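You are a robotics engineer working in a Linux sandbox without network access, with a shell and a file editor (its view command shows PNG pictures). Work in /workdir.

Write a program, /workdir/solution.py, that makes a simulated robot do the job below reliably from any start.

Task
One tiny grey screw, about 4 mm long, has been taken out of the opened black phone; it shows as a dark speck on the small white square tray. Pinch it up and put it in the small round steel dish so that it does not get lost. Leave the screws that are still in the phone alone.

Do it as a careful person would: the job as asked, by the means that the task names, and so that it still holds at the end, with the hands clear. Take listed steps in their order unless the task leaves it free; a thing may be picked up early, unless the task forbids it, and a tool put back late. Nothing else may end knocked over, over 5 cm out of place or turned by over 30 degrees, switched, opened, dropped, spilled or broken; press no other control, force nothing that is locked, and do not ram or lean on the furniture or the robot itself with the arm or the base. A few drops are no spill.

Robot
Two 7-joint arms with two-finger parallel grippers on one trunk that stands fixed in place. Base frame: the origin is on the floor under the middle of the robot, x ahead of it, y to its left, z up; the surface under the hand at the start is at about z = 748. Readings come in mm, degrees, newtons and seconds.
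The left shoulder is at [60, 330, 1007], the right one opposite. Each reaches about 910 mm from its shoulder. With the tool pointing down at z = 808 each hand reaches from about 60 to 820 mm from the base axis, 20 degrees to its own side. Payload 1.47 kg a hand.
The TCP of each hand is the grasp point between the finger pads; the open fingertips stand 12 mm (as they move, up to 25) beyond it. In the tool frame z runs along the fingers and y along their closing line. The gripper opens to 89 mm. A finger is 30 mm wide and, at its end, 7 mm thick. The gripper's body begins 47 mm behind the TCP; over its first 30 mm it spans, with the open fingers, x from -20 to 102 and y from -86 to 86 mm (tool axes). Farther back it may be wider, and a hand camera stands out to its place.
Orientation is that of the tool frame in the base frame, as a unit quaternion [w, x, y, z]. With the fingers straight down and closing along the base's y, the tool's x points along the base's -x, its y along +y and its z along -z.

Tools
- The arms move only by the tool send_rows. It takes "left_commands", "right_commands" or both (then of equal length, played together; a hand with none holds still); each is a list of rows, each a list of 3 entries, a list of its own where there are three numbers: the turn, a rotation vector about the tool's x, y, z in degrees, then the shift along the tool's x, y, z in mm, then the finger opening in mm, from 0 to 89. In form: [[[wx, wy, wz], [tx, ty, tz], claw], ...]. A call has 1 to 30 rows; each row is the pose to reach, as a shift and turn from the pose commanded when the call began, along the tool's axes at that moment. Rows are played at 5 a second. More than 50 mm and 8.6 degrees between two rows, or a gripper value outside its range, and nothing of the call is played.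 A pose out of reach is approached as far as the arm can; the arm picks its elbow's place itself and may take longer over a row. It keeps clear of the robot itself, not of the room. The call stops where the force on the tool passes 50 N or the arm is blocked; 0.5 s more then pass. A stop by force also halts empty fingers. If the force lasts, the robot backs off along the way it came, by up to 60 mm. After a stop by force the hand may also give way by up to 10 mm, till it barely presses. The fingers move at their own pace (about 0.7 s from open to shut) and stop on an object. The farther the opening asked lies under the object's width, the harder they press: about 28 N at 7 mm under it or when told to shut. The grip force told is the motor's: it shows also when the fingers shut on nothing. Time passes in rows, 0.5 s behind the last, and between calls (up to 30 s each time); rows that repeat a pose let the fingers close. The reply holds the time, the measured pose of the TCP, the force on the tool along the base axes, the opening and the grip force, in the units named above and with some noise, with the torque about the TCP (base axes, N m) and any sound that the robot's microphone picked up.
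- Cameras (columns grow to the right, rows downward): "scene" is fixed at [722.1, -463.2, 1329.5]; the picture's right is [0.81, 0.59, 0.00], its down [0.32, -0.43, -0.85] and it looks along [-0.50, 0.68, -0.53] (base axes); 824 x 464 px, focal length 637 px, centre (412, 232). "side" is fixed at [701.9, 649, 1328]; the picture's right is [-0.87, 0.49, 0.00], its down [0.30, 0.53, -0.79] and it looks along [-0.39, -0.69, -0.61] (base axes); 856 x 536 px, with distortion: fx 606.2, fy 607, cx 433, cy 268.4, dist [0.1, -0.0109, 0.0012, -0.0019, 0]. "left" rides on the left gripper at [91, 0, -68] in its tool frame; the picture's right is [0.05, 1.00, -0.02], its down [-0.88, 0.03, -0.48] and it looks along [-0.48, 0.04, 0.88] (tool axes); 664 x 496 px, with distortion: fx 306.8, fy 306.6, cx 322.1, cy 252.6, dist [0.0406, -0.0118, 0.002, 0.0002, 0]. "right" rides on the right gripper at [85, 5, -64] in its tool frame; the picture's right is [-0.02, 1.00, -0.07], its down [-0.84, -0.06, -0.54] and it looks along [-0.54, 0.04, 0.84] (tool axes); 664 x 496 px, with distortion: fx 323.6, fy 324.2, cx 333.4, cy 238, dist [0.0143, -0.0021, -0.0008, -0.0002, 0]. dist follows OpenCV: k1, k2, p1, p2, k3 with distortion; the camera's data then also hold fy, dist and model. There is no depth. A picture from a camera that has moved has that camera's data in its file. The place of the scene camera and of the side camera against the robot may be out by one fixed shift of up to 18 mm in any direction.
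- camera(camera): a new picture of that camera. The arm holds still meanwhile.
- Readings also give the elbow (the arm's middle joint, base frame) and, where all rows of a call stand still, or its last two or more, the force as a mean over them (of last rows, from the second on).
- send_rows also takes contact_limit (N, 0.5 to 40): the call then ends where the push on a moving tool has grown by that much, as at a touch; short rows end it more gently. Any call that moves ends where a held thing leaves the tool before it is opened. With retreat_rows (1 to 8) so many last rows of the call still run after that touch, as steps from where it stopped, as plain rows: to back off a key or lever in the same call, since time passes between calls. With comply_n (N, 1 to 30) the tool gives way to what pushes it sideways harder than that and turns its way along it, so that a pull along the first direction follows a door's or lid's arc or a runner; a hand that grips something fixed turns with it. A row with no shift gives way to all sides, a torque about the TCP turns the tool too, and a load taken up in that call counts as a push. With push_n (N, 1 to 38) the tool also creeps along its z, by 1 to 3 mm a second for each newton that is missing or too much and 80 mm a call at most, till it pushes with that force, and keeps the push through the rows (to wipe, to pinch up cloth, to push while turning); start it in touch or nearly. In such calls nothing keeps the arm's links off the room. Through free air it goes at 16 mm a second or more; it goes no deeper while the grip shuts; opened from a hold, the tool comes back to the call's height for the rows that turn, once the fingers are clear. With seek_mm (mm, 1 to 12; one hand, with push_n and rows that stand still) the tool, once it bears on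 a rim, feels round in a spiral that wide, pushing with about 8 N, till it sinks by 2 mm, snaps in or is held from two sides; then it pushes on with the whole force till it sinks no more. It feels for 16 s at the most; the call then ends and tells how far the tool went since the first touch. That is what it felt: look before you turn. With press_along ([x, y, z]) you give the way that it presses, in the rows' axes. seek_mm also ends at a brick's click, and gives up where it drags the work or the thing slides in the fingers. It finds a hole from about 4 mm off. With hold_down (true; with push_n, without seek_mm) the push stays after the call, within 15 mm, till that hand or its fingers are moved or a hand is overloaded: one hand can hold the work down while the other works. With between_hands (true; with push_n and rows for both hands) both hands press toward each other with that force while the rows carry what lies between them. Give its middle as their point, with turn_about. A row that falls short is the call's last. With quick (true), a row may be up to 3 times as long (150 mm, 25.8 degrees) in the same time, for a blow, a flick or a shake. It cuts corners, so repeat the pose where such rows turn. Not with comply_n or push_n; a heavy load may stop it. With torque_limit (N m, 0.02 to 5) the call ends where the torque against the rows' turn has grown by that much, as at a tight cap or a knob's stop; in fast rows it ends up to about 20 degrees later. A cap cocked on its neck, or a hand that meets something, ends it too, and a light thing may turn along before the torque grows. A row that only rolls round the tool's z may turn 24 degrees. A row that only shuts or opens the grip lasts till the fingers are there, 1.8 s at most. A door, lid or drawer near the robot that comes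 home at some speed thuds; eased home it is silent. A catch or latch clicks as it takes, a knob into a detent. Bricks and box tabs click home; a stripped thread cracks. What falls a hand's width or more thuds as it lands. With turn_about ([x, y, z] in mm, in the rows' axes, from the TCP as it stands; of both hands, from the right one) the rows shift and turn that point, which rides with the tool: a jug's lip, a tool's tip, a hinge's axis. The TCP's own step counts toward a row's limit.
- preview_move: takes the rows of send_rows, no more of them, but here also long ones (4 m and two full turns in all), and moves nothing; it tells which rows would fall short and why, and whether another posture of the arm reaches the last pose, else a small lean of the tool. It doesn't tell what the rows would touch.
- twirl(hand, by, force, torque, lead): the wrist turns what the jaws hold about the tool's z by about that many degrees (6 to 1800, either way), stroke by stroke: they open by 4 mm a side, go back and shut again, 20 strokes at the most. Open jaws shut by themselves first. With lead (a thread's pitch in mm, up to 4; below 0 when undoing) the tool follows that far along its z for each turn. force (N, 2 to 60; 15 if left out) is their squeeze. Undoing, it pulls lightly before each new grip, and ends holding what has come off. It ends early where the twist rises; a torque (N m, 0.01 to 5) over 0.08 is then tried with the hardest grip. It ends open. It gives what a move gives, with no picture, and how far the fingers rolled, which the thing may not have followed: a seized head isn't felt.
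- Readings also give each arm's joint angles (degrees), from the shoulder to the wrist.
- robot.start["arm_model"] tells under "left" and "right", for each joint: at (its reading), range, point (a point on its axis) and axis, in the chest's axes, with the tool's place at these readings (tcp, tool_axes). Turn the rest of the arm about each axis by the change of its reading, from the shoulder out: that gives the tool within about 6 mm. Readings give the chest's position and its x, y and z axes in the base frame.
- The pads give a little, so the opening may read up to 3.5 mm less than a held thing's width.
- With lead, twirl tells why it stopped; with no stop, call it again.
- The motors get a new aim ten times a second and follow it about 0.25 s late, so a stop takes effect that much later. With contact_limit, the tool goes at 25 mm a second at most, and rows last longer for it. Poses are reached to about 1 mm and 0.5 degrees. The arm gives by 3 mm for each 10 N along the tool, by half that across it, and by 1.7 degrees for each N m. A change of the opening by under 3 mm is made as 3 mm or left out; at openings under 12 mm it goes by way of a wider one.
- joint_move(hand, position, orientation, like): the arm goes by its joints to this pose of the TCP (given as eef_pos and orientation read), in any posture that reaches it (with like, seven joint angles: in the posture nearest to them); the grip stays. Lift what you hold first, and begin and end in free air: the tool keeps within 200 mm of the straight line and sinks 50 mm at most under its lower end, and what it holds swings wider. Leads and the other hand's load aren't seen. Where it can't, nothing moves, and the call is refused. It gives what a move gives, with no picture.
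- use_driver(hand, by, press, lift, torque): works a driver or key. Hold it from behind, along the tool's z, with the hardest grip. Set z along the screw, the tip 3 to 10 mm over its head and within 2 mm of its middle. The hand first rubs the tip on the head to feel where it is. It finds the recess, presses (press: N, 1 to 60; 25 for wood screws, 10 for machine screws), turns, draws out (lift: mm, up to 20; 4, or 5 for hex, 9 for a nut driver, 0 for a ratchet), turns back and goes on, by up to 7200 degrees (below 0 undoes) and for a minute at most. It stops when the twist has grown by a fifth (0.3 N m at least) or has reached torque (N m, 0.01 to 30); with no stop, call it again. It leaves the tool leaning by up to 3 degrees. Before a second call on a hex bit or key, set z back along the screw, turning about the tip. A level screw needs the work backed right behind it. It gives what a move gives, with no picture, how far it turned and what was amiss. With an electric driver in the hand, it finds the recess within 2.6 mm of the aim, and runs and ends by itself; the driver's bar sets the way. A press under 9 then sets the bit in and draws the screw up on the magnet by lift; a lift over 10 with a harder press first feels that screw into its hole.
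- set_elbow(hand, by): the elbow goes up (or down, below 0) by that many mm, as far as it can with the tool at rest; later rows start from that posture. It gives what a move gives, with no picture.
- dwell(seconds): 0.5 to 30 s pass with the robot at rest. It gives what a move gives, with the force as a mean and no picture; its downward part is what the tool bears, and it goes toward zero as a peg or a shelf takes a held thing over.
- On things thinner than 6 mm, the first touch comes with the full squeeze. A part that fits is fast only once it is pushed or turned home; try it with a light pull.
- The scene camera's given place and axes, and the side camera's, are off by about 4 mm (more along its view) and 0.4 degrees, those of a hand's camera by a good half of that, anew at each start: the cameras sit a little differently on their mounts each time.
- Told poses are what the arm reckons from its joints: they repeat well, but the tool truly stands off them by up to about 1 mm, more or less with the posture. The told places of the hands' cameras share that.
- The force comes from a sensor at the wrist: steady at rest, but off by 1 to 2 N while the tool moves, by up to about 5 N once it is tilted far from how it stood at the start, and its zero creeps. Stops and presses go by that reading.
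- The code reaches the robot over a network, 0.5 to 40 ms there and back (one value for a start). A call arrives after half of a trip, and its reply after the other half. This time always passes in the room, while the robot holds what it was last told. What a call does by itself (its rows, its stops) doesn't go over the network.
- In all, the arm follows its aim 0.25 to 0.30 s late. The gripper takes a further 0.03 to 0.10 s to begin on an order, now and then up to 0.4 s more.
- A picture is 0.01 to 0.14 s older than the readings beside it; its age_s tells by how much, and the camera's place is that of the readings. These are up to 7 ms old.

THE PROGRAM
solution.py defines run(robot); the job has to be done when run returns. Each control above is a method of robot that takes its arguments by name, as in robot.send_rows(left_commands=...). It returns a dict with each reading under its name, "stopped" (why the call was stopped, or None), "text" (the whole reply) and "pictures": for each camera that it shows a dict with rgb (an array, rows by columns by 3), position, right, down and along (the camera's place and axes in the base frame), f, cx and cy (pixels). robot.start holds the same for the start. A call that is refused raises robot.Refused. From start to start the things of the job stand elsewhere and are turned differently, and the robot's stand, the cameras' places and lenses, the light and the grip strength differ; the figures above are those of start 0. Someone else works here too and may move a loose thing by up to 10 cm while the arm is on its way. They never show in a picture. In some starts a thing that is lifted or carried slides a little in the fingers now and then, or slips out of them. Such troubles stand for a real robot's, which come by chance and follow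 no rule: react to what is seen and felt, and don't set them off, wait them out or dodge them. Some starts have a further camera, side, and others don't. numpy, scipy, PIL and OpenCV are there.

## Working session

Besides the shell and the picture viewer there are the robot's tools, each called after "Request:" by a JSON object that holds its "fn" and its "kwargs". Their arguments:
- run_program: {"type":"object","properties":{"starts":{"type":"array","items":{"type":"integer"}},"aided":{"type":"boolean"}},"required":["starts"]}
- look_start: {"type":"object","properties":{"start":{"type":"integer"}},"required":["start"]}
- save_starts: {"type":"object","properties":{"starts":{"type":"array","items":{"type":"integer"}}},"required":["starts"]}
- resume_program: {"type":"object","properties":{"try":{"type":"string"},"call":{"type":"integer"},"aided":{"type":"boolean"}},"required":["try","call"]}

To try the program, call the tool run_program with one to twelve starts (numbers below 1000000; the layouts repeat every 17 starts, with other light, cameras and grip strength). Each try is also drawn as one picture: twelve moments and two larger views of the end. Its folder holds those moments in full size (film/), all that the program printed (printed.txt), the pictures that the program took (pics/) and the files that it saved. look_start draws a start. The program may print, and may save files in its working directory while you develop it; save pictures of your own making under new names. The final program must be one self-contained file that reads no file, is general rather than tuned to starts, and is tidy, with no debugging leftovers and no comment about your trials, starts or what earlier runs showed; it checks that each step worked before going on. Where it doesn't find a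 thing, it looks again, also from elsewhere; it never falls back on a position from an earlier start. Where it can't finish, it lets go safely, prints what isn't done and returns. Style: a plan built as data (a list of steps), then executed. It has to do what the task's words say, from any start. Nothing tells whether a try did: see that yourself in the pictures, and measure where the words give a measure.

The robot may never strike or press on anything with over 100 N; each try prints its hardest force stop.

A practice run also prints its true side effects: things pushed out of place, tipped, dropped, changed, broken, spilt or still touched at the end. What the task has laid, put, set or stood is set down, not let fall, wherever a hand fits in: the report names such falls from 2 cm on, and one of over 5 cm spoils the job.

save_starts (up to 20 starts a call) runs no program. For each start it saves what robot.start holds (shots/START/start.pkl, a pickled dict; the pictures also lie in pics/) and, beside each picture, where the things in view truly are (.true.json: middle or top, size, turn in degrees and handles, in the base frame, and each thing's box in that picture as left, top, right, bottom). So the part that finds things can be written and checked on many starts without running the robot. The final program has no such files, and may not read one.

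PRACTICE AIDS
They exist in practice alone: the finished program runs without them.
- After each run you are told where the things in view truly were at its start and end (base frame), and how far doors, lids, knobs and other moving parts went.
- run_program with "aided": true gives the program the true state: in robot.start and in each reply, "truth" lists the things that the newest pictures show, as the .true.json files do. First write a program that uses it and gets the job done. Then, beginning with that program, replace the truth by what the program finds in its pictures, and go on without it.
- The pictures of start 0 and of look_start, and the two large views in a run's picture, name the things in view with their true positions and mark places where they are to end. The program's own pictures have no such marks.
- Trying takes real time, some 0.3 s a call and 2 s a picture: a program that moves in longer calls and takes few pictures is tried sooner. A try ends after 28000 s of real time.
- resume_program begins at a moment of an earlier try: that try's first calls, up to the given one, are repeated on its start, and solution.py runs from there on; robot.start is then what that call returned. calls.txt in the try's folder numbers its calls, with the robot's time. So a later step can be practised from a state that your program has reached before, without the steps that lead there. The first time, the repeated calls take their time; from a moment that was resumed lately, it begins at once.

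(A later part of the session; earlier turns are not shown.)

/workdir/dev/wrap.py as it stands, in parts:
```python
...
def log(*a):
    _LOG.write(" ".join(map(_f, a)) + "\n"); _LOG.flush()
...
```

Request:
{"fn": "run_program", "kwargs": {"starts": [0,1,3,5,6,7,8,9,10,12,13,14], "aided": true}}

```text
start 0: the program ran to its end; ended at 48 s after 30 calls; force stops 0; side effects: none; picture: runs/014_start0/film.png
truly, at the start (base frame, mm): screw dish middle [573.0, 278.0, 755.0], turned 82.0 degrees; battery tray middle [322.0, -83.0, 749.0], turned 89.0 degrees; wrist strap middle [627.0, -187.0, 757.0], its own corners [[699.0, -201.0, 756.0], [700.0, -181.0, 756.0], [700.0, -181.0, 754.0], [699.0, -201.0, 754.0]], 54% lying open; wrist strap middle [638.0, -166.0, 755.0], its own corners [[700.0, -194.0, 751.0], [706.0, -174.0, 751.0], [706.0, -174.0, 750.0], [700.0, -194.0, 750.0]], 61% lying open; back cover middle [662.0, -69.0, 753.0], turned -142.0 degrees; bottle cap middle [607.0, 471.0, 884.0], turned 141.0 degrees; key tag middle [646.0, -195.0, 750.0], turned to -0.3 degrees (shut -85.0, open 85.0); phone middle [571.0, -368.0, 788.0], turned 141.0 degrees; key ring middle [710.0, -191.0, 751.0], turned 85.0 degrees; phone middle [580.0, -374.0, 789.0], turned 141.0 degrees; distilled water bottle middle [607.0, 471.0, 817.0], turned 141.0 degrees; phone middle [590.0, -376.0, 788.0], turned 141.0 degrees; phone middle [599.0, -381.0, 789.0], turned 141.0 degrees; phone frame middle [608.0, -383.0, 788.0], turned 141.0 degrees; phone middle [621.0, -384.0, 785.0], turned 141.0 degrees; phone middle [632.0, -381.0, 783.0], turned 141.0 degrees
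truly, at the end (base frame, mm): loose screw middle [564.0, 277.0, 754.0], turned 27.0 degrees; screw dish middle [570.0, 278.0, 755.0], turned 82.0 degrees; blue cross screwdriver middle [684.0, 298.0, 755.0], turned 142.0 degrees; blue star screwdriver middle [674.0, 229.0, 755.0], turned 173.0 degrees; orange screwdriver middle [683.0, 244.0, 754.0], turned 173.0 degrees; bottle cap middle [607.0, 471.0, 884.0], turned 141.0 degrees; swivel cap middle [733.0, 260.0, 755.0], turned to -0.0 degrees (shut 0.0, open 360.0); distilled water bottle middle [607.0, 471.0, 817.0], turned 141.0 degrees; long brush middle [696.0, 175.0, 754.0], turned 8.0 degrees; swivel cap middle [734.0, 221.0, 755.0], turned to 0.0 degrees (shut 0.0, open 360.0); swivel cap middle [761.0, 145.0, 756.0], turned to 0.0 degrees (shut 0.0, open 360.0); black screwdriver middle [721.0, 85.0, 756.0], turned -123.0 degrees; paint brush middle [857.0, 230.0, 755.0], turned -177.0 degrees; antistatic brush middle [880.0, 302.0, 754.0], turned 179.0 degrees; start key middle [645.0, 586.0, 787.0], slid to -0.0 (shut 0.0, open 2.0); paper tray door middle [888.0, 352.0, 811.0], turned to 0.0 degrees (shut 0.0, open 88.0)
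truly, parts that move: key tag turns from -85 (shut) to 85 (open) degrees: -0.3 at the start, -0.3 to -0.3 on the way, -0.3 at the end; swivel cap turns from 0 (shut) to 360 (open) degrees: -0 at the start, -0 to -0 on the way, -0 at the end; swivel cap turns from 0 (shut) to 360 (open) degrees: 0 at the start, 0 to 0 on the way, 0 at the end; swivel cap turns from 0 (shut) to 360 (open) degrees: 0 at the start, 0 to 0 on the way, 0 at the end; start key slides from 0 (shut) to 2 (open) mm: -0 at the start, -0 to -0 on the way, -0 at the end; paper tray door turns from 0 (shut) to 88 (open) degrees: 0 at the start, 0 to 0 on the way, 0 at the end
Done: the screw is in the dish.

start 1: the program ran to its end; ended at 44 s after 30 calls; force stops 0; side effects: none; picture: runs/014_start1/film.png
truly, at the start (base frame, mm): screw dish middle [619.0, -47.0, 765.0], turned -149.0 degrees; battery tray middle [359.0, -59.0, 759.0], turned 96.0 degrees; phone middle [676.0, -287.0, 798.0], turned 141.0 degrees; phone middle [684.0, -293.0, 799.0], turned 141.0 degrees; phone middle [694.0, -295.0, 798.0], turned 139.0 degrees; phone middle [701.0, -302.0, 799.0], turned 135.0 degrees; phone frame middle [711.0, -304.0, 798.0], turned 139.0 degrees; wrist strap middle [706.0, -121.0, 767.0], its own corners [[779.0, -125.0, 766.0], [777.0, -106.0, 765.0], [777.0, -106.0, 764.0], [779.0, -125.0, 764.0]], 54% lying open; phone middle [723.0, -306.0, 795.0], turned 139.0 degrees; phone middle [734.0, -304.0, 793.0], turned 139.0 degrees; phone middle [738.0, -312.0, 799.0], turned 137.0 degrees; wrist strap middle [714.0, -98.0, 765.0], its own corners [[780.0, -118.0, 761.0], [783.0, -97.0, 761.0], [783.0, -97.0, 760.0], [780.0, -118.0, 760.0]], 61% lying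 open; phone screen middle [743.0, -314.0, 799.0], turned 136.0 degrees; key tag middle [726.0, -125.0, 760.0], turned to -0.3 degrees (shut -85.0, open 85.0); phone middle [748.0, -320.0, 798.0], turned 139.0 degrees; long brush middle [728.0, 247.0, 764.0], turned 15.0 degrees
truly, at the end (base frame, mm): screw dish middle [618.0, -48.0, 765.0], turned -148.0 degrees; wrist strap middle [714.0, -98.0, 765.0], its own corners [[780.0, -118.0, 761.0], [783.0, -97.0, 761.0], [783.0, -97.0, 760.0], [780.0, -118.0, 760.0]], 61% lying open; wrist strap middle [706.0, -121.0, 767.0], its own corners [[779.0, -125.0, 766.0], [777.0, -106.0, 765.0], [777.0, -106.0, 764.0], [779.0, -125.0, 764.0]], 54% lying open; back cover middle [725.0, 1.0, 762.0], turned -135.0 degrees; key tag middle [726.0, -125.0, 760.0], turned to -0.3 degrees (shut -85.0, open 85.0); key ring middle [789.0, -113.0, 761.0], turned 92.0 degrees; phone middle [676.0, -287.0, 798.0], turned 141.0 degrees; phone middle [684.0, -293.0, 799.0], turned 141.0 degrees; phone middle [694.0, -295.0, 798.0], turned 139.0 degrees; phone middle [701.0, -302.0, 799.0], turned 135.0 degrees; phone frame middle [711.0, -304.0, 798.0], turned 139.0 degrees; battery tray middle [359.0, -59.0, 759.0], turned 96.0 degrees; bottle cap middle [548.0, 559.0, 894.0], turned 96.0 degrees; black screwdriver middle [788.0, 142.0, 766.0], turned -78.0 degrees; phone middle [723.0, -306.0, 795.0], turned 139.0 degrees; phone middle [734.0, -304.0, 793.0], turned 139.0 degrees
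truly, parts that move: key tag turns from -85 (shut) to 85 (open) degrees: -0.3 at the start, -0.3 to -0.3 on the way, -0.3 at the end; swabs drawer slides from 0 (shut) to 90 (open) mm: -0 at the start, -0 to -0 on the way, -0 at the end; batteries drawer slides from 0 (shut) to 90 (open) mm: 0 at the start, 0 to 0 on the way, 0 at the end; cameras drawer slides from 0 (shut) to 90 (open) mm: 0 at the start, 0 to 0 on the way, 0 at the end; boards drawer slides from 0 (shut) to 90 (open) mm: 0 at the start, 0 to 0 on the way, 0 at the end; keys drawer slides from 0 (shut) to 90 (open) mm: 0 at the start, 0 to 0 on the way, 0 at the end; speakers drawer slides from 0 (shut) to 90 (open) mm: 0 at the start, 0 to 0 on the way, 0 at the end; chain link turns from -85 (shut) to 85 (open) degrees: 0 at the start, 0 to 0 on the way, 0 at the end
Done: the screw is in the dish.

start 3: the program ran to its end; ended at 44 s after 30 calls; force stops 0; side effects: none; picture: runs/014_start3/film.png
truly, at the start (base frame, mm): screw dish middle [787.0, 92.0, 765.0], turned -55.0 degrees; battery tray middle [465.0, -121.0, 758.0], turned 97.0 degrees; bottle cap middle [568.0, 477.0, 893.0], turned 64.0 degrees; phone middle [765.0, -314.0, 797.0], turned 136.0 degrees; distilled water bottle middle [568.0, 477.0, 827.0], turned 64.0 degrees; phone middle [772.0, -322.0, 798.0], turned 136.0 degrees; phone middle [782.0, -326.0, 798.0], turned 136.0 degrees; phone middle [789.0, -333.0, 798.0], turned 136.0 degrees; phone frame middle [798.0, -338.0, 799.0], turned 136.0 degrees; wrist strap middle [791.0, -181.0, 766.0], its own corners [[865.0, -185.0, 765.0], [863.0, -165.0, 765.0], [863.0, -165.0, 763.0], [865.0, -185.0, 763.0]], 54% lying open; blue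 cross screwdriver middle [752.0, 291.0, 764.0], turned -134.0 degrees; phone middle [810.0, -341.0, 794.0], turned 136.0 degrees; wrist strap middle [800.0, -158.0, 764.0], its own corners [[865.0, -178.0, 760.0], [868.0, -156.0, 760.0], [868.0, -157.0, 759.0], [865.0, -178.0, 759.0]], 61% lying open; orange screwdriver middle [769.0, 235.0, 764.0], turned -165.0 degrees
truly, at the end (base frame, mm): loose screw middle [770.0, 91.0, 763.0], turned 109.0 degrees; screw dish middle [782.0, 93.0, 765.0], turned -56.0 degrees; black screwdriver middle [883.0, 102.0, 765.0], turned -72.0 degrees; swivel cap middle [861.0, 171.0, 765.0], turned to 0.0 degrees (shut 0.0, open 360.0); long brush middle [834.0, 196.0, 763.0], turned 4.0 degrees; orange screwdriver middle [769.0, 235.0, 764.0], turned -165.0 degrees; back cover middle [809.0, -59.0, 762.0], turned -134.0 degrees; tweezer leg middle [952.0, 150.0, 763.0], turned to -0.0 degrees (shut 0.0, open 4.0); tweezers middle [960.0, 148.0, 759.0], turned 4.0 degrees; blue star screwdriver middle [787.0, 276.0, 764.0], turned -160.0 degrees; speaker cover middle [940.0, -35.0, 764.0], turned -40.0 degrees; blue cross screwdriver middle [752.0, 291.0, 764.0], turned -134.0 degrees; phone battery middle [974.0, 6.0, 764.0], turned -40.0 degrees; swivel cap middle [844.0, 297.0, 764.0], turned to 0.0 degrees (shut 0.0, open 360.0); open phone middle [982.0, 15.0, 761.0], turned -40.0 degrees; paint brush middle [961.0, 265.0, 764.0], turned -169.0 degrees
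truly, parts that move: key tag turns from -85 (shut) to 85 (open) degrees: -0.3 at the start, -0.3 to -0.3 on the way, -0.3 at the end; swivel cap turns from 0 (shut) to 360 (open) degrees: 0 at the start, 0 to 0 on the way, 0 at the end; tweezer leg turns from 0 (shut) to 4 (open) degrees: -0 at the start, -0 to -0 on the way, -0 at the end; swivel cap turns from 0 (shut) to 360 (open) degrees: 0 at the start, 0 to 0 on the way, 0 at the end
Done: the screw is in the dish.

start 5: the program ran to its end; ended at 47 s after 30 calls; force stops 0; side effects: none; picture: runs/014_start5/film.png
truly, at the start (base frame, mm): screw dish middle [677.0, 70.0, 765.0], turned -90.0 degrees; battery tray middle [375.0, -69.0, 758.0], turned 84.0 degrees; phone middle [667.0, -310.0, 797.0], turned 107.0 degrees; phone middle [670.0, -320.0, 798.0], turned 107.0 degrees; phone middle [678.0, -327.0, 798.0], turned 107.0 degrees; phone middle [682.0, -337.0, 798.0], turned 107.0 degrees; wrist strap middle [689.0, -199.0, 766.0], its own corners [[760.0, -218.0, 765.0], [762.0, -199.0, 765.0], [762.0, -199.0, 764.0], [760.0, -218.0, 764.0]], 54% lying open; phone frame middle [688.0, -344.0, 799.0], turned 107.0 degrees; wrist strap middle [702.0, -178.0, 765.0], its own corners [[762.0, -212.0, 761.0], [769.0, -192.0, 761.0], [769.0, -192.0, 759.0], [762.0, -212.0, 759.0]], 61% lying open; bottle cap middle [624.0, 487.0, 893.0], turned 127.0 degrees; key tag middle [708.0, -208.0, 760.0], turned to -0.3 degrees (shut -85.0, open 85.0); phone middle [698.0, -352.0, 794.0], turned 107.0 degrees; phone middle [709.0, -356.0, 793.0], turned 107.0 degrees; phone middle [709.0, -366.0, 799.0], turned 107.0 degrees; phone screen middle [713.0, -369.0, 796.0], turned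 104.0 degrees; phone middle [714.0, -377.0, 797.0], turned 107.0 degrees
truly, at the end (base frame, mm): loose screw middle [674.0, 69.0, 763.0], turned 13.0 degrees; screw dish middle [675.0, 71.0, 765.0], turned -89.0 degrees; swivel cap middle [779.0, 97.0, 765.0], turned to 0.0 degrees (shut 0.0, open 360.0); black screwdriver middle [804.0, 29.0, 765.0], turned -69.0 degrees; back cover middle [733.0, -83.0, 762.0], turned -147.0 degrees; long brush middle [818.0, 173.0, 764.0], turned -18.0 degrees; blue cross screwdriver middle [756.0, 254.0, 764.0], turned 175.0 degrees; blue star screwdriver middle [790.0, 238.0, 764.0], turned 174.0 degrees; swivel cap middle [817.0, 248.0, 764.0], turned to 0.0 degrees (shut 0.0, open 360.0); swivel cap middle [851.0, 232.0, 764.0], turned to 0.0 degrees (shut 0.0, open 360.0); wrist strap middle [702.0, -178.0, 765.0], its own corners [[762.0, -212.0, 761.0], [769.0, -192.0, 761.0], [769.0, -192.0, 759.0], [762.0, -212.0, 759.0]], 61% lying open; orange screwdriver middle [798.0, 283.0, 764.0], turned -177.0 degrees; tweezer leg middle [939.0, 80.0, 763.0], turned to -0.0 degrees (shut 0.0, open 4.0); tweezers middle [946.0, 74.0, 759.0], turned -15.0 degrees; wrist strap middle [689.0, -199.0, 766.0], its own corners [[760.0, -218.0, 765.0], [762.0, -199.0, 765.0], [762.0, -199.0, 764.0], [760.0, -218.0, 764.0]], 54% lying open; phone battery middle [909.0, -60.0, 764.0], turned -25.0 degrees
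truly, parts that move: key tag turns from -85 (shut) to 85 (open) degrees: -0.3 at the start, -0.3 to -0.3 on the way, -0.3 at the end; swivel cap turns from 0 (shut) to 360 (open) degrees: 0 at the start, 0 to 0 on the way, 0 at the end; swivel cap turns from 0 (shut) to 360 (open) degrees: 0 at the start, 0 to 0 on the way, 0 at the end; swivel cap turns from 0 (shut) to 360 (open) degrees: 0 at the start, 0 to 0 on the way, 0 at the end; swivel cap turns from 0 (shut) to 360 (open) degrees: 0 at the start, 0 to 0 on the way, 0 at the end; tweezer leg turns from 0 (shut) to 4 (open) degrees: -0 at the start, -0 to -0 on the way, -0 at the end
Done: the screw is in the dish.

start 6: the program ran to its end; ended at 26 s after 18 calls; force stops 0; side effects: plate screw is still touched; picture: runs/014_start6/film.png
truly, at the start (base frame, mm): screw dish middle [653.0, 105.0, 760.0], turned 83.0 degrees; phone middle [693.0, -262.0, 793.0], turned 97.0 degrees; phone middle [696.0, -272.0, 794.0], turned 97.0 degrees; battery tray middle [458.0, -254.0, 754.0], turned 92.0 degrees; phone middle [702.0, -280.0, 794.0], turned 97.0 degrees; phone middle [705.0, -289.0, 794.0], turned 97.0 degrees; phone frame middle [711.0, -297.0, 794.0], turned 97.0 degrees; phone middle [720.0, -306.0, 790.0], turned 97.0 degrees; phone middle [729.0, -321.0, 795.0], turned 97.0 degrees; phone middle [731.0, -311.0, 789.0], turned 97.0 degrees; phone screen middle [733.0, -325.0, 792.0], turned 96.0 degrees; phone middle [733.0, -333.0, 793.0], turned 97.0 degrees; wrist strap middle [671.0, -156.0, 762.0], its own corners [[744.0, -166.0, 761.0], [743.0, -146.0, 761.0], [743.0, -146.0, 759.0], [744.0, -166.0, 759.0]], 54% lying open; glitter phone middle [760.0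, -385.0, 837.0], turned 118.0 degrees; phone middle [745.0, -351.0, 794.0], turned 97.0 degrees; phone middle [752.0, -336.0, 794.0], turned 97.0 degrees
truly, at the end (base frame, mm): screw dish middle [653.0, 105.0, 760.0], turned 83.0 degrees; back cover middle [698.0, -36.0, 758.0], turned -139.0 degrees; black screwdriver middle [754.0, 112.0, 761.0], turned -102.0 degrees; long brush middle [716.0, 210.0, 759.0], turned 12.0 degrees; swivel cap middle [769.0, 182.0, 761.0], turned to 0.0 degrees (shut 0.0, open 360.0); board cover middle [832.0, 45.0, 761.0], turned 40.0 degrees; wrist strap middle [681.0, -134.0, 760.0], its own corners [[745.0, -159.0, 756.0], [749.0, -138.0, 756.0], [749.0, -138.0, 755.0], [745.0, -159.0, 755.0]], 61% lying open; orange screwdriver middle [700.0, 260.0, 760.0], turned -178.0 degrees; wrist strap middle [671.0, -156.0, 762.0], its own corners [[744.0, -166.0, 761.0], [743.0, -146.0, 761.0], [743.0, -146.0, 759.0], [744.0, -166.0, 759.0]], 54% lying open; blue star screwdriver middle [708.0, 291.0, 760.0], turned -177.0 degrees; open phone middle [863.0, 9.0, 757.0], turned 40.0 degrees; key tag middle [691.0, -162.0, 755.0], turned to -0.3 degrees (shut -85.0, open 85.0); phone battery middle [871.0, 0.0, 760.0], turned 40.0 degrees; key ring middle [755.0, -154.0, 756.0], turned 88.0 degrees; tweezer leg middle [880.0, 143.0, 759.0], turned to -0.0 degrees (shut 0.0, open 4.0); tweezers middle [889.0, 142.0, 755.0], turned 14.0 degrees
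truly, parts that move: key tag turns from -85 (shut) to 85 (open) degrees: -0.3 at the start, -0.3 to -0.3 on the way, -0.3 at the end; swivel cap turns from 0 (shut) to 360 (open) degrees: 0 at the start, 0 to 0 on the way, 0 at the end; tweezer leg turns from 0 (shut) to 4 (open) degrees: -0 at the start, -0 to -0 on the way, -0 at the end
carry it over the dish: the right arm did not arrive (out of reach)
Not done: carry it over the dish, lower it into the dish, let go, see that it is in the dish, withdraw

start 7: the program ran to its end; ended at 42 s after 30 calls; force stops 0; side effects: none; picture: runs/014_start7/film.png
truly, at the start (base frame, mm): screw dish middle [751.0, -18.0, 758.0], turned 142.0 degrees; battery tray middle [587.0, -14.0, 752.0], turned 93.0 degrees; bottle cap middle [725.0, 370.0, 886.0], turned 70.0 degrees; distilled water bottle middle [725.0, 370.0, 820.0], turned 70.0 degrees
truly, at the end (base frame, mm): screw dish middle [749.0, -18.0, 758.0], turned 142.0 degrees; swivel cap middle [845.0, 41.0, 758.0], turned to 0.0 degrees (shut 0.0, open 360.0); black screwdriver middle [891.0, -15.0, 758.0], turned -51.0 degrees; battery tray middle [587.0, -14.0, 752.0], turned 93.0 degrees; long brush middle [859.0, 80.0, 757.0], turned 13.0 degrees; back cover middle [845.0, -165.0, 755.0], turned -138.0 degrees; orange screwdriver middle [841.0, 148.0, 757.0], turned 178.0 degrees; blue cross screwdriver middle [795.0, 183.0, 757.0], turned -175.0 degrees; blue star screwdriver middle [850.0, 161.0, 757.0], turned -176.0 degrees; swabs drawer middle [427.0, 598.0, 873.0], slid to -0.0 (shut 0.0, open 90.0); swivel cap middle [856.0, 188.0, 757.0], turned to -0.0 degrees (shut 0.0, open 360.0); swivel cap middle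 [911.0, 165.0, 757.0], turned to 0.0 degrees (shut 0.0, open 360.0); wrist strap middle [830.0, -264.0, 758.0], its own corners [[894.0, -288.0, 754.0], [898.0, -267.0, 754.0], [898.0, -267.0, 752.0], [894.0, -288.0, 752.0]], 61% lying open; tweezer leg middle [999.0, 37.0, 756.0], turned to -0.0 degrees (shut 0.0, open 4.0); tweezers middle [1007.0, 35.0, 752.0], turned 7.0 degrees; board cover middle [1010.0, -71.0, 758.0], turned 4.0 degrees
truly, parts that move: swabs drawer slides from 0 (shut) to 90 (open) mm: -0 at the start, -0 to -0 on the way, -0 at the end; cameras drawer slides from 0 (shut) to 90 (open) mm: 0 at the start, 0 to 0 on the way, 0 at the end; batteries drawer slides from 0 (shut) to 90 (open) mm: 0 at the start, 0 to 0 on the way, 0 at the end; keys drawer slides from 0 (shut) to 90 (open) mm: 0 at the start, 0 to 0 on the way, 0 at the end; boards drawer slides from 0 (shut) to 90 (open) mm: 0 at the start, 0 to 0 on the way, 0 at the end; speakers drawer slides from 0 (shut) to 90 (open) mm: 0 at the start, 0 to 0 on the way, 0 at the end; swivel cap turns from 0 (shut) to 360 (open) degrees: 0 at the start, 0 to 0 on the way, 0 at the end; swivel cap turns from 0 (shut) to 360 (open) degrees: -0 at the start, -0 to -0 on the way, -0 at the end
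Done: the screw is in the dish.

start 8: the program ran to its end; ended at 44 s after 30 calls; force stops 0; side effects: none; picture: runs/014_start8/film.png
truly, at the start (base frame, mm): screw dish middle [559.0, 94.0, 764.0], turned 112.0 degrees; bottle cap middle [494.0, 572.0, 892.0], turned 101.0 degrees; battery tray middle [422.0, 196.0, 757.0], turned 96.0 degrees; distilled water bottle middle [494.0, 572.0, 826.0], turned 101.0 degrees; blue cross screwdriver middle [631.0, 432.0, 763.0], turned 167.0 degrees; phone middle [614.0, -227.0, 796.0], turned 153.0 degrees; phone middle [623.0, -232.0, 797.0], turned 153.0 degrees; phone middle [634.0, -233.0, 797.0], turned 153.0 degrees; blue star screwdriver middle [675.0, 389.0, 763.0], turned -174.0 degrees; orange screwdriver middle [667.0, 375.0, 763.0], turned -179.0 degrees; swivel cap middle [690.0, 419.0, 763.0], turned to -0.0 degrees (shut 0.0, open 360.0); phone middle [643.0, -238.0, 797.0], turned 153.0 degrees; wrist strap middle [668.0, -60.0, 765.0], its own corners [[742.0, -64.0, 764.0], [740.0, -44.0, 764.0], [740.0, -44.0, 763.0], [742.0, -64.0, 763.0]], 54% lying open; long brush middle [688.0, 308.0, 763.0], turned 15.0 degrees; phone frame middle [653.0, -239.0, 797.0], turned 153.0 degrees; wrist strap middle [677.0, -37.0, 764.0], its own corners [[742.0, -57.0, 760.0], [745.0, -36.0, 760.0], [745.0, -36.0, 758.0], [742.0, -57.0, 758.0]], 61% lying open
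truly, at the end (base frame, mm): loose screw middle [553.0, 96.0, 762.0], turned -172.0 degrees; screw dish middle [557.0, 94.0, 764.0], turned 114.0 degrees; back cover middle [687.0, 62.0, 761.0], turned -135.0 degrees; battery tray middle [422.0, 196.0, 757.0], turned 96.0 degrees; wrist strap middle [677.0, -37.0, 764.0], its own corners [[742.0, -57.0, 760.0], [745.0, -36.0, 760.0], [745.0, -36.0, 758.0], [742.0, -57.0, 758.0]], 61% lying open; wrist strap middle [668.0, -60.0, 765.0], its own corners [[742.0, -64.0, 764.0], [740.0, -44.0, 764.0], [740.0, -44.0, 763.0], [742.0, -64.0, 763.0]], 54% lying open; key tag middle [688.0, -65.0, 759.0], turned to -0.3 degrees (shut -85.0, open 85.0); black screwdriver middle [720.0, 238.0, 764.0], turned -134.0 degrees; key ring middle [751.0, -52.0, 759.0], turned 92.0 degrees; long brush middle [688.0, 308.0, 763.0], turned 15.0 degrees; swivel cap middle [771.0, 289.0, 764.0], turned to 0.0 degrees (shut 0.0, open 360.0); power key middle [822.0, -43.0, 761.0], slid to -0.0 (shut 0.0, open 1.0); open phone middle [865.0, 126.0, 761.0], turned 22.0 degrees; orange screwdriver middle [667.0, 375.0, 763.0], turned -179.0 degrees; phone middle [614.0, -227.0, 796.0], turned 153.0 degrees; phone battery middle [870.0, 115.0, 763.0], turned 22.0 degrees
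truly, parts that move: swivel cap turns from 0 (shut) to 360 (open) degrees: -0 at the start, -0 to -0 on the way, 0 at the end; swivel cap turns from 0 (shut) to 360 (open) degrees: -0 at the start, -0 to -0 on the way, -0 at the end; swivel cap turns from 0 (shut) to 360 (open) degrees: 0 at the start, 0 to 0 on the way, 0 at the end; swivel cap turns from 0 (shut) to 360 (open) degrees: 0 at the start, 0 to 0 on the way, 0 at the end; key tag turns from -85 (shut) to 85 (open) degrees: -0.3 at the start, -0.3 to -0.3 on the way, -0.3 at the end; tweezer leg turns from 0 (shut) to 4 (open) degrees: -0 at the start, -0 to -0 on the way, -0 at the end; power key slides from 0 (shut) to 1 (open) mm: -0 at the start, -0 to -0 on the way, -0 at the end
Done: the screw is in the dish.

start 9: the program ran to its end; ended at 44 s after 30 calls; force stops 0; side effects: none; picture: runs/014_start9/film.png
truly, at the start (base frame, mm): screw dish middle [670.0, 107.0, 756.0], turned 42.0 degrees; battery tray middle [343.0, -71.0, 750.0], turned 93.0 degrees; bottle cap middle [593.0, 489.0, 885.0], turned 56.0 degrees; phone middle [609.0, -370.0, 788.0], turned -172.0 degrees; long brush middle [689.0, 234.0, 755.0], turned -1.0 degrees; swivel cap middle [711.0, 155.0, 757.0], turned to 0.0 degrees (shut 0.0, open 360.0); phone middle [619.0, -371.0, 789.0], turned -172.0 degrees; blue star screwdriver middle [658.0, 323.0, 755.0], turned -170.0 degrees; phone middle [628.0, -368.0, 789.0], turned -172.0 degrees; phone middle [638.0, -369.0, 789.0], turned -172.0 degrees; phone frame middle [648.0, -366.0, 789.0], turned -172.0 degrees; phone middle [658.0, -361.0, 785.0], turned -172.0 degrees; orange screwdriver middle [693.0, 286.0, 755.0], turned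 178.0 degrees; wrist strap middle [672.0, -149.0, 758.0], its own corners [[745.0, -157.0, 756.0], [744.0, -137.0, 756.0], [744.0, -137.0, 755.0], [745.0, -157.0, 755.0]], 54% lying open; phone middle [666.0, -354.0, 784.0], turned -172.0 degrees; phone middle [674.0, -358.0, 790.0], turned -172.0 degrees
truly, at the end (base frame, mm): loose screw middle [661.0, 108.0, 755.0], turned 118.0 degrees; screw dish middle [669.0, 108.0, 756.0], turned 41.0 degrees; swivel cap middle [711.0, 155.0, 757.0], turned to 0.0 degrees (shut 0.0, open 360.0); black screwdriver middle [754.0, 97.0, 757.0], turned -53.0 degrees; long brush middle [689.0, 234.0, 755.0], turned -1.0 degrees; back cover middle [697.0, -28.0, 753.0], turned -138.0 degrees; tweezer leg middle [805.0, 185.0, 754.0], turned to -0.0 degrees (shut 0.0, open 4.0); tweezers middle [814.0, 185.0, 750.0], turned 21.0 degrees; orange screwdriver middle [693.0, 286.0, 755.0], turned 178.0 degrees; board cover middle [859.0, 91.0, 756.0], turned 9.0 degrees; open phone middle [867.0, 44.0, 753.0], turned 9.0 degrees; blue cross screwdriver middle [708.0, 312.0, 755.0], turned -178.0 degrees; phone battery middle [869.0, 32.0, 755.0], turned 9.0 degrees; blue star screwdriver middle [658.0, 323.0, 755.0], turned -170.0 degrees; swivel cap middle [768.0, 314.0, 755.0], turned to -0.0 degrees (shut 0.0, open 360.0); swivel cap middle [718.0, 333.0, 755.0], turned to 0.0 degrees (shut 0.0, open 360.0)
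truly, parts that move: swivel cap turns from 0 (shut) to 360 (open) degrees: 0 at the start, 0 to 0 on the way, 0 at the end; swivel cap turns from 0 (shut) to 360 (open) degrees: 0 at the start, 0 to 0 on the way, 0 at the end; swivel cap turns from 0 (shut) to 360 (open) degrees: 0 at the start, 0 to 0 on the way, 0 at the end; key tag turns from -85 (shut) to 85 (open) degrees: -0.3 at the start, -0.3 to -0.3 on the way, -0.3 at the end; tweezer leg turns from 0 (shut) to 4 (open) degrees: -0 at the start, -0 to -0 on the way, -0 at the end; swivel cap turns from 0 (shut) to 360 (open) degrees: -0 at the start, -0 to -0 on the way, -0 at the end
Done: the screw is in the dish.

start 10: the program ran to its end; ended at 43 s after 30 calls; force stops 0; side effects: none; picture: runs/014_start10/film.png
truly, at the start (base frame, mm): screw dish middle [578.0, 141.0, 762.0], turned 24.0 degrees; bottle cap middle [524.0, 504.0, 891.0], turned 84.0 degrees; distilled water bottle middle [524.0, 504.0, 824.0], turned 84.0 degrees; wrist strap middle [604.0, -118.0, 762.0], its own corners [[667.0, -146.0, 758.0], [672.0, -126.0, 758.0], [672.0, -126.0, 757.0], [667.0, -146.0, 757.0]], 61% lying open; wrist strap middle [593.0, -140.0, 764.0], its own corners [[666.0, -153.0, 763.0], [666.0, -133.0, 763.0], [666.0, -133.0, 761.0], [666.0, -153.0, 761.0]], 54% lying open; back cover middle [627.0, -21.0, 760.0], turned -142.0 degrees; orange screwdriver middle [576.0, 281.0, 761.0], turned 179.0 degrees; key tag middle [613.0, -147.0, 757.0], turned to -0.3 degrees (shut -85.0, open 85.0); battery tray middle [379.0, 152.0, 756.0], turned 89.0 degrees; blue cross screwdriver middle [643.0, 318.0, 762.0], turned 179.0 degrees; key ring middle [677.0, -142.0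, 758.0], turned 85.0 degrees; blue star screwdriver middle [663.0, 346.0, 762.0], turned -170.0 degrees; phone middle [552.0, -307.0, 795.0], turned 154.0 degrees; phone middle [560.0, -313.0, 796.0], turned 154.0 degrees; phone middle [570.0, -316.0, 795.0], turned 154.0 degrees; long brush middle [657.0, 223.0, 761.0], turned 9.0 degrees
truly, at the end (base frame, mm): loose screw middle [570.0, 138.0, 762.0], turned 97.0 degrees; screw dish middle [577.0, 140.0, 762.0], turned 26.0 degrees; long brush middle [657.0, 223.0, 761.0], turned 9.0 degrees; black screwdriver middle [704.0, 130.0, 763.0], turned -88.0 degrees; swivel cap middle [702.0, 202.0, 763.0], turned to 0.0 degrees (shut 0.0, open 360.0); orange screwdriver middle [576.0, 281.0, 761.0], turned 179.0 degrees; back cover middle [627.0, -21.0, 760.0], turned -142.0 degrees; blue cross screwdriver middle [643.0, 318.0, 762.0], turned 179.0 degrees; battery tray middle [380.0, 152.0, 756.0], turned 89.0 degrees; swivel cap middle [704.0, 317.0, 762.0], turned to -0.0 degrees (shut 0.0, open 360.0); blue star screwdriver middle [663.0, 346.0, 762.0], turned -170.0 degrees; tweezer leg middle [809.0, 183.0, 760.0], turned to -0.0 degrees (shut 0.0, open 4.0); tweezers middle [817.0, 185.0, 757.0], turned 34.0 degrees; board cover middle [813.0, 60.0, 763.0], turned -13.0 degrees; paint brush middle [818.0, 280.0, 762.0], turned -176.0 degrees; open phone middle [802.0, 14.0, 759.0], turned -13.0 degrees
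truly, parts that move: key tag turns from -85 (shut) to 85 (open) degrees: -0.3 at the start, -0.3 to -0.3 on the way, -0.3 at the end; swivel cap turns from 0 (shut) to 360 (open) degrees: 0 at the start, 0 to 0 on the way, 0 at the end; swivel cap turns from 0 (shut) to 360 (open) degrees: -0 at the start, -0 to -0 on the way, -0 at the end; swivel cap turns from 0 (shut) to 360 (open) degrees: 0 at the start, 0 to 0 on the way, 0 at the end; swivel cap turns from 0 (shut) to 360 (open) degrees: 0 at the start, 0 to 0 on the way, 0 at the end; tweezer leg turns from 0 (shut) to 4 (open) degrees: -0 at the start, -0 to -0 on the way, -0 at the end
Done: the screw is in the dish.

start 12: the program ran to its end; ended at 44 s after 30 calls; force stops 0; side effects: none; picture: runs/014_start12/film.png
truly, at the start (base frame, mm): screw dish middle [530.0, 37.0, 750.0], turned -86.0 degrees; battery tray middle [407.0, 125.0, 743.0], turned 89.0 degrees; wrist strap middle [620.0, -139.0, 751.0], its own corners [[693.0, -152.0, 750.0], [693.0, -132.0, 750.0], [693.0, -132.0, 749.0], [693.0, -152.0, 749.0]], 54% lying open; wrist strap middle [631.0, -117.0, 750.0], its own corners [[694.0, -145.0, 746.0], [699.0, -124.0, 746.0], [699.0, -125.0, 744.0], [694.0, -145.0, 744.0]], 61% lying open; phone middle [563.0, -289.0, 782.0], turned 129.0 degrees; phone middle [570.0, -296.0, 783.0], turned 129.0 degrees; key tag middle [640.0, -146.0, 745.0], turned to -0.3 degrees (shut -85.0, open 85.0); phone middle [580.0, -300.0, 783.0], turned 129.0 degrees; back cover middle [654.0, -20.0, 747.0], turned -142.0 degrees; phone middle [587.0, -307.0, 783.0], turned 129.0 degrees; phone frame middle [597.0, -311.0, 784.0], turned 129.0 degrees; phone middle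 [609.0, -314.0, 779.0], turned 129.0 degrees; phone middle [620.0, -313.0, 778.0], turned 129.0 degrees; phone middle [624.0, -322.0, 784.0], turned 129.0 degrees; key ring middle [704.0, -141.0, 745.0], turned 85.0 degrees; blue cross screwdriver middle [612.0, 345.0, 749.0], turned 168.0 degrees
truly, at the end (base frame, mm): loose screw middle [522.0, 38.0, 749.0], turned 97.0 degrees; screw dish middle [528.0, 37.0, 750.0], turned -87.0 degrees; back cover middle [654.0, -20.0, 747.0], turned -142.0 degrees; battery tray middle [407.0, 125.0, 743.0], turned 89.0 degrees; wrist strap middle [631.0, -117.0, 750.0], its own corners [[694.0, -145.0, 746.0], [699.0, -124.0, 746.0], [699.0, -125.0, 744.0], [694.0, -145.0, 744.0]], 61% lying open; wrist strap middle [620.0, -139.0, 751.0], its own corners [[693.0, -152.0, 750.0], [693.0, -132.0, 750.0], [693.0, -132.0, 749.0], [693.0, -152.0, 749.0]], 54% lying open; key tag middle [640.0, -146.0, 745.0], turned to -0.3 degrees (shut -85.0, open 85.0); black screwdriver middle [748.0, 94.0, 750.0], turned -115.0 degrees; key ring middle [704.0, -141.0, 745.0], turned 85.0 degrees; long brush middle [682.0, 243.0, 749.0], turned -6.0 degrees; swivel cap middle [779.0, 159.0, 750.0], turned to 0.0 degrees (shut 0.0, open 360.0); orange screwdriver middle [673.0, 294.0, 749.0], turned 174.0 degrees; board cover middle [835.0, 68.0, 750.0], turned 5.0 degrees; open phone middle [839.0, 21.0, 747.0], turned 5.0 degrees; phone battery middle [840.0, 9.0, 749.0], turned 5.0 degrees; phone middle [563.0, -289.0, 782.0], turned 129.0 degrees
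truly, parts that move: key tag turns from -85 (shut) to 85 (open) degrees: -0.3 at the start, -0.3 to -0.3 on the way, -0.3 at the end; swivel cap turns from 0 (shut) to 360 (open) degrees: -0 at the start, -0 to -0 on the way, 0 at the end; swivel cap turns from 0 (shut) to 360 (open) degrees: -0 at the start, -0 to -0 on the way, -0 at the end; swivel cap turns from 0 (shut) to 360 (open) degrees: 0 at the start, 0 to 0 on the way, 0 at the end; swivel cap turns from 0 (shut) to 360 (open) degrees: 0 at the start, 0 to 0 on the way, 0 at the end
Done: the screw is in the dish.

start 13: the program ran to its end; ended at 46 s after 30 calls; force stops 0; side effects: none; picture: runs/014_start13/film.png
truly, at the start (base frame, mm): screw dish middle [600.0, 73.0, 751.0], turned -125.0 degrees; blue cross screwdriver middle [631.0, 258.0, 751.0], turned -174.0 degrees; blue star screwdriver middle [622.0, 283.0, 751.0], turned -170.0 degrees; long brush middle [656.0, 163.0, 750.0], turned 0.0 degrees; orange screwdriver middle [666.0, 214.0, 751.0], turned -168.0 degrees; swivel cap middle [691.0, 265.0, 751.0], turned to -0.0 degrees (shut 0.0, open 360.0); swivel cap middle [682.0, 293.0, 751.0], turned to 0.0 degrees (shut 0.0, open 360.0); battery tray middle [312.0, -100.0, 745.0], turned 91.0 degrees; wrist strap middle [631.0, -191.0, 753.0], its own corners [[704.0, -202.0, 752.0], [704.0, -182.0, 752.0], [704.0, -182.0, 750.0], [704.0, -202.0, 750.0]], 54% lying open; wrist strap middle [642.0, -169.0, 751.0], its own corners [[705.0, -195.0, 747.0], [710.0, -175.0, 747.0], [710.0, -175.0, 746.0], [705.0, -195.0, 746.0]], 61% lying open; bottle cap middle [481.0, 510.0, 880.0], turned 95.0 degrees; phone middle [572.0, -353.0, 784.0], turned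 145.0 degrees; phone middle [581.0, -359.0, 785.0], turned 145.0 degrees; black screwdriver middle [732.0, 45.0, 752.0], turned -129.0 degrees; key tag middle [651.0, -198.0, 746.0], turned to -0.3 degrees (shut -85.0, open 85.0); swivel cap middle [778.0, 101.0, 752.0], turned to -0.8 degrees (shut 0.0, open 360.0)
truly, at the end (base frame, mm): loose screw middle [591.0, 70.0, 751.0], turned 111.0 degrees; screw dish middle [599.0, 72.0, 751.0], turned -124.0 degrees; long brush middle [656.0, 163.0, 750.0], turned 0.0 degrees; black screwdriver middle [732.0, 45.0, 752.0], turned -129.0 degrees; back cover middle [661.0, -71.0, 749.0], turned -140.0 degrees; orange screwdriver middle [666.0, 214.0, 751.0], turned -168.0 degrees; swivel cap middle [778.0, 101.0, 752.0], turned to -0.8 degrees (shut 0.0, open 360.0); blue cross screwdriver middle [631.0, 258.0, 751.0], turned -174.0 degrees; tweezer leg middle [790.0, 113.0, 750.0], turned to -0.0 degrees (shut 0.0, open 4.0); swivel cap middle [691.0, 265.0, 751.0], turned to -0.0 degrees (shut 0.0, open 360.0); blue star screwdriver middle [622.0, 283.0, 751.0], turned -170.0 degrees; swivel cap middle [682.0, 293.0, 751.0], turned to 0.0 degrees (shut 0.0, open 360.0); speaker cover middle [795.0, -64.0, 751.0], turned -43.0 degrees; wrist strap middle [642.0, -169.0, 751.0], its own corners [[705.0, -195.0, 747.0], [710.0, -175.0, 747.0], [710.0, -175.0, 746.0], [705.0, -195.0, 746.0]], 61% lying open; phone battery middle [831.0, -25.0, 751.0], turned -43.0 degrees; open phone middle [840.0, -16.0, 748.0], turned -43.0 degrees
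truly, parts that move: swivel cap turns from 0 (shut) to 360 (open) degrees: -0 at the start, -0 to -0 on the way, -0 at the end; swivel cap turns from 0 (shut) to 360 (open) degrees: 0 at the start, 0 to 0 on the way, 0 at the end; key tag turns from -85 (shut) to 85 (open) degrees: -0.3 at the start, -0.3 to -0.3 on the way, -0.3 at the end; swivel cap turns from 0 (shut) to 360 (open) degrees: -0.8 at the start, -0.8 to -0.8 on the way, -0.8 at the end; tweezer leg turns from 0 (shut) to 4 (open) degrees: -0 at the start, -0 to -0 on the way, -0 at the end; paper tray door turns from 0 (shut) to 88 (open) degrees: 0 at the start, 0 to 0 on the way, 0 at the end
Done: the screw is in the dish.

start 14: the program ran to its end; ended at 43 s after 30 calls; force stops 0; side effects: none; picture: runs/014_start14/film.png
truly, at the start (base frame, mm): screw dish middle [600.0, 82.0, 757.0], turned -129.0 degrees; wrist strap middle [619.0, -196.0, 758.0], its own corners [[690.0, -215.0, 757.0], [692.0, -195.0, 757.0], [692.0, -195.0, 756.0], [690.0, -215.0, 756.0]], 54% lying open; phone middle [558.0, -339.0, 789.0], turned 140.0 degrees; wrist strap middle [632.0, -175.0, 757.0], its own corners [[692.0, -208.0, 753.0], [699.0, -188.0, 753.0], [699.0, -188.0, 751.0], [692.0, -208.0, 751.0]], 61% lying open; bottle cap middle [540.0, 496.0, 885.0], turned 75.0 degrees; phone middle [566.0, -347.0, 790.0], turned 140.0 degrees; battery tray middle [425.0, 57.0, 751.0], turned 85.0 degrees; phone middle [575.0, -351.0, 790.0], turned 140.0 degrees; key tag middle [638.0, -205.0, 752.0], turned to -0.3 degrees (shut -85.0, open 85.0); phone middle [582.0, -358.0, 790.0], turned 140.0 degrees; phone frame middle [591.0, -362.0, 791.0], turned 140.0 degrees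; back cover middle [662.0, -80.0, 754.0], turned -146.0 degrees; phone middle [603.0, -365.0, 786.0], turned 140.0 degrees; phone middle [615.0, -365.0, 785.0], turned 140.0 degrees; phone middle [618.0, -374.0, 791.0], turned 140.0 degrees; phone screen middle [623.0, -376.0, 788.0], turned 140.0 degrees
truly, at the end (base frame, mm): loose screw middle [592.0, 81.0, 756.0], turned 153.0 degrees; screw dish middle [598.0, 81.0, 757.0], turned -128.0 degrees; black screwdriver middle [714.0, 70.0, 757.0], turned -84.0 degrees; swivel cap middle [706.0, 142.0, 757.0], turned to 0.0 degrees (shut 0.0, open 360.0); long brush middle [689.0, 168.0, 756.0], turned 0.0 degrees; orange screwdriver middle [679.0, 217.0, 756.0], turned 168.0 degrees; back cover middle [662.0, -80.0, 754.0], turned -146.0 degrees; battery tray middle [425.0, 57.0, 751.0], turned 85.0 degrees; blue star screwdriver middle [716.0, 242.0, 756.0], turned 175.0 degrees; blue cross screwdriver middle [677.0, 284.0, 756.0], turned -176.0 degrees; swivel cap middle [777.0, 237.0, 756.0], turned to 0.0 degrees (shut 0.0, open 360.0); swivel cap middle [738.0, 288.0, 756.0], turned to -0.0 degrees (shut 0.0, open 360.0); tweezer leg middle [847.0, 105.0, 755.0], turned to -0.0 degrees (shut 0.0, open 4.0); wrist strap middle [632.0, -175.0, 757.0], its own corners [[692.0, -208.0, 753.0], [699.0, -188.0, 753.0], [699.0, -188.0, 751.0], [692.0, -208.0, 751.0]], 61% lying open; speaker cover middle [801.0, -104.0, 757.0], turned -42.0 degrees; rubber bung middle [804.0, 263.0, 752.0], turned 112.0 degrees
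truly, parts that move: key tag turns from -85 (shut) to 85 (open) degrees: -0.3 at the start, -0.3 to -0.3 on the way, -0.3 at the end; swivel cap turns from 0 (shut) to 360 (open) degrees: 0 at the start, 0 to 0 on the way, 0 at the end; swivel cap turns from 0 (shut) to 360 (open) degrees: -0 at the start, -0 to -0 on the way, -0 at the end; swivel cap turns from 0 (shut) to 360 (open) degrees: 0 at the start, 0 to 0 on the way, 0 at the end; swivel cap turns from 0 (shut) to 360 (open) degrees: 0 at the start, 0 to 0 on the way, 0 at the end; tweezer leg turns from 0 (shut) to 4 (open) degrees: -0 at the start, -0 to -0 on the way, -0 at the end
Done: the screw is in the dish.
```

```bash
cd /workdir && cat > dev/tab.py <<'EOF'
import sys,glob,re,numpy as np
def vecs(l): return [np.array(eval(v)) for v in re.findall(r'\[[^]]*\]',l)]
for d in sorted(glob.glob(f'runs/{sys.argv[1]}_start*'),key=lambda d:int(d.split('start')[1])):
    L=open(d+'/log.txt').read().split('\n'); g=lambda k:[l for l in L if l.startswith(k)]
    o=[d.split('start')[1]]
    try:
        tr=vecs(g('tray')[-1]); to=vecs(g('touch')[-1])[0]
        o+=['dz %.1f'%(tr[0][2]-to[2]),'cal',tr[1][1:],'sp',g('specks')[-1].split()[1],g('specks')[-1].split()[5]]
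        for k in('above','between'):
            l=g(k)[-1]; o+=[k[:2]]+([l.split()[1],vecs(l)[0][:2]] if '[' in l else ['-'])
        i=L.index(g('dish ')[-1]); td=np.array(eval(re.findall(r'dish=(\[[^]]*\])',L[i-1])[0]))
        o+=['derr',np.round(vecs(L[i])[0]-td,1)[:2],L[i].split()[-1]]
        l=g('lowered')[-1]; o+=['low %.1f'%(vecs(l)[0][2]-to[2]),l.split()[-1]]
        l=g('in dish')[-1].split(); o+=['in',l[2],l[8:9]]
    except Exception as e: o+=['..']
    print(*o)
EOF
python dev/tab.py 014; tail -5 runs/014_start6/log.txt | cut -c1-150; tail -3 runs/014_start6/calls.txt | cut -c1-300
```

```text
0 dz 1.1 cal [ 2.6 -5.8] sp 0.16 1.76 ab 0.19 [3.9 0.6] be 0.14 [5.6 0.7] derr [-1.6 -0.6] 0.71 low 3.4 0.51 in 0.33 ['0.17']
1 dz -1.2 cal [-0.4  0.2] sp 0.19 1.43 ab 0.03 [4.1 0. ] be 0.03 [5.1 1. ] derr [-2.6 -0.6] 0.70 low 3.7 0.56 in 0.41 ['0.21']
3 dz -3.0 cal [ 0.1 -2.7] sp 0.27 1.22 ab 0.18 [ 4.  -0.9] be 0.20 [ 4.7 -0.6] derr [-3.6  0.4] 0.71 low 3.4 0.51 in 0.39 ['0.12']
5 dz 2.7 cal [-2.2 -1.1] sp 0.33 1.47 ab 0.40 [3.8 1. ] be 0.43 [4.  1.1] derr [-2.6  1.4] 0.69 low 4.0 0.55 in 0.52 ['0.20']
6 dz -4.4 cal [ 1.4 -2.4] sp 0.34 1.53 ab 0.26 [3.9 0.4] be 0.25 [4.7 0.5] ..
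7 dz 0.0 cal [0.8 5.2] sp 0.31 1.50 ab 0.21 [4.5 1.1] be 0.10 [10.2  0.9] derr [-3.6  0.4] 0.73 low 3.4 0.53 in 0.75 ['0.17']
8 dz 0.5 cal [-3.5  1.3] sp 0.19 1.50 ab 0.12 [ 3.7 -0.2] be 0.07 [5.4 0.2] derr [-2.6  0.4] 0.74 low 3.9 0.56 in 0.41 ['0.22']
9 dz -2.8 cal [ 1.  -1.6] sp 0.35 1.20 ab 0.16 [ 2.7 -0.4] be 0.13 [ 4.9 -0.4] derr [-2.6 -0.6] 0.68 low 3.4 0.51 in 0.47 ['0.20']
10 dz -3.3 cal [-0.2 -2.5] sp 0.33 1.29 ab 0.20 [ 3.9 -0.1] be 0.14 [ 3.5 -0.5] derr [-1.6 -0.6] 0.72 low 3.9 0.56 in 0.41 ['0.23']
12 dz 0.0 cal [ 2.  -0.1] sp 0.21 1.41 ab 0.17 [3.6 0.9] be 0.17 [5.6 0.7] derr [-2.6  0.4] 0.70 low 4.0 0.57 in 0.61 ['0.29']
13 dz -3.2 cal [ 0.5 -2.4] sp 0.30 1.29 ab 0.12 [ 4.8 -0.4] be 0.11 [ 5.  -0.3] derr [-2.6 -1.6] 0.69 low 3.7 0.58 in 0.53 ['0.17']
14 dz -1.8 cal [-3.3 -3.2] sp 0.12 2.06 ab 0.05 [ 4.6 -0.2] be 0.13 [5.5 0.2] derr [-2.6 -0.6] 0.70 low 3.5 0.53 in 0.34 ['0.14']
  ROW r 19.60 [465.3, -255.3, 778.9] F 0.30 w 2.30 j7 -116.10 
  ROW r 21.70 [464.9, -255.8, 810.7] F 0.00 w 2.30 j7 -118.70 
  ROW r 26.10 [629.5, 71.5, 816.0] F -0.60 w 2.30 j7 -119.30 
PRINT carry it over the dish: the right arm did not arrive (out of reach)
PRINT Not done: carry it over the dish, lower it into the dish, let go, see that it is in the dish, withdraw
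16 19.6 s send_rows
17 21.7 s send_rows
18 26.1 s send_rows
```

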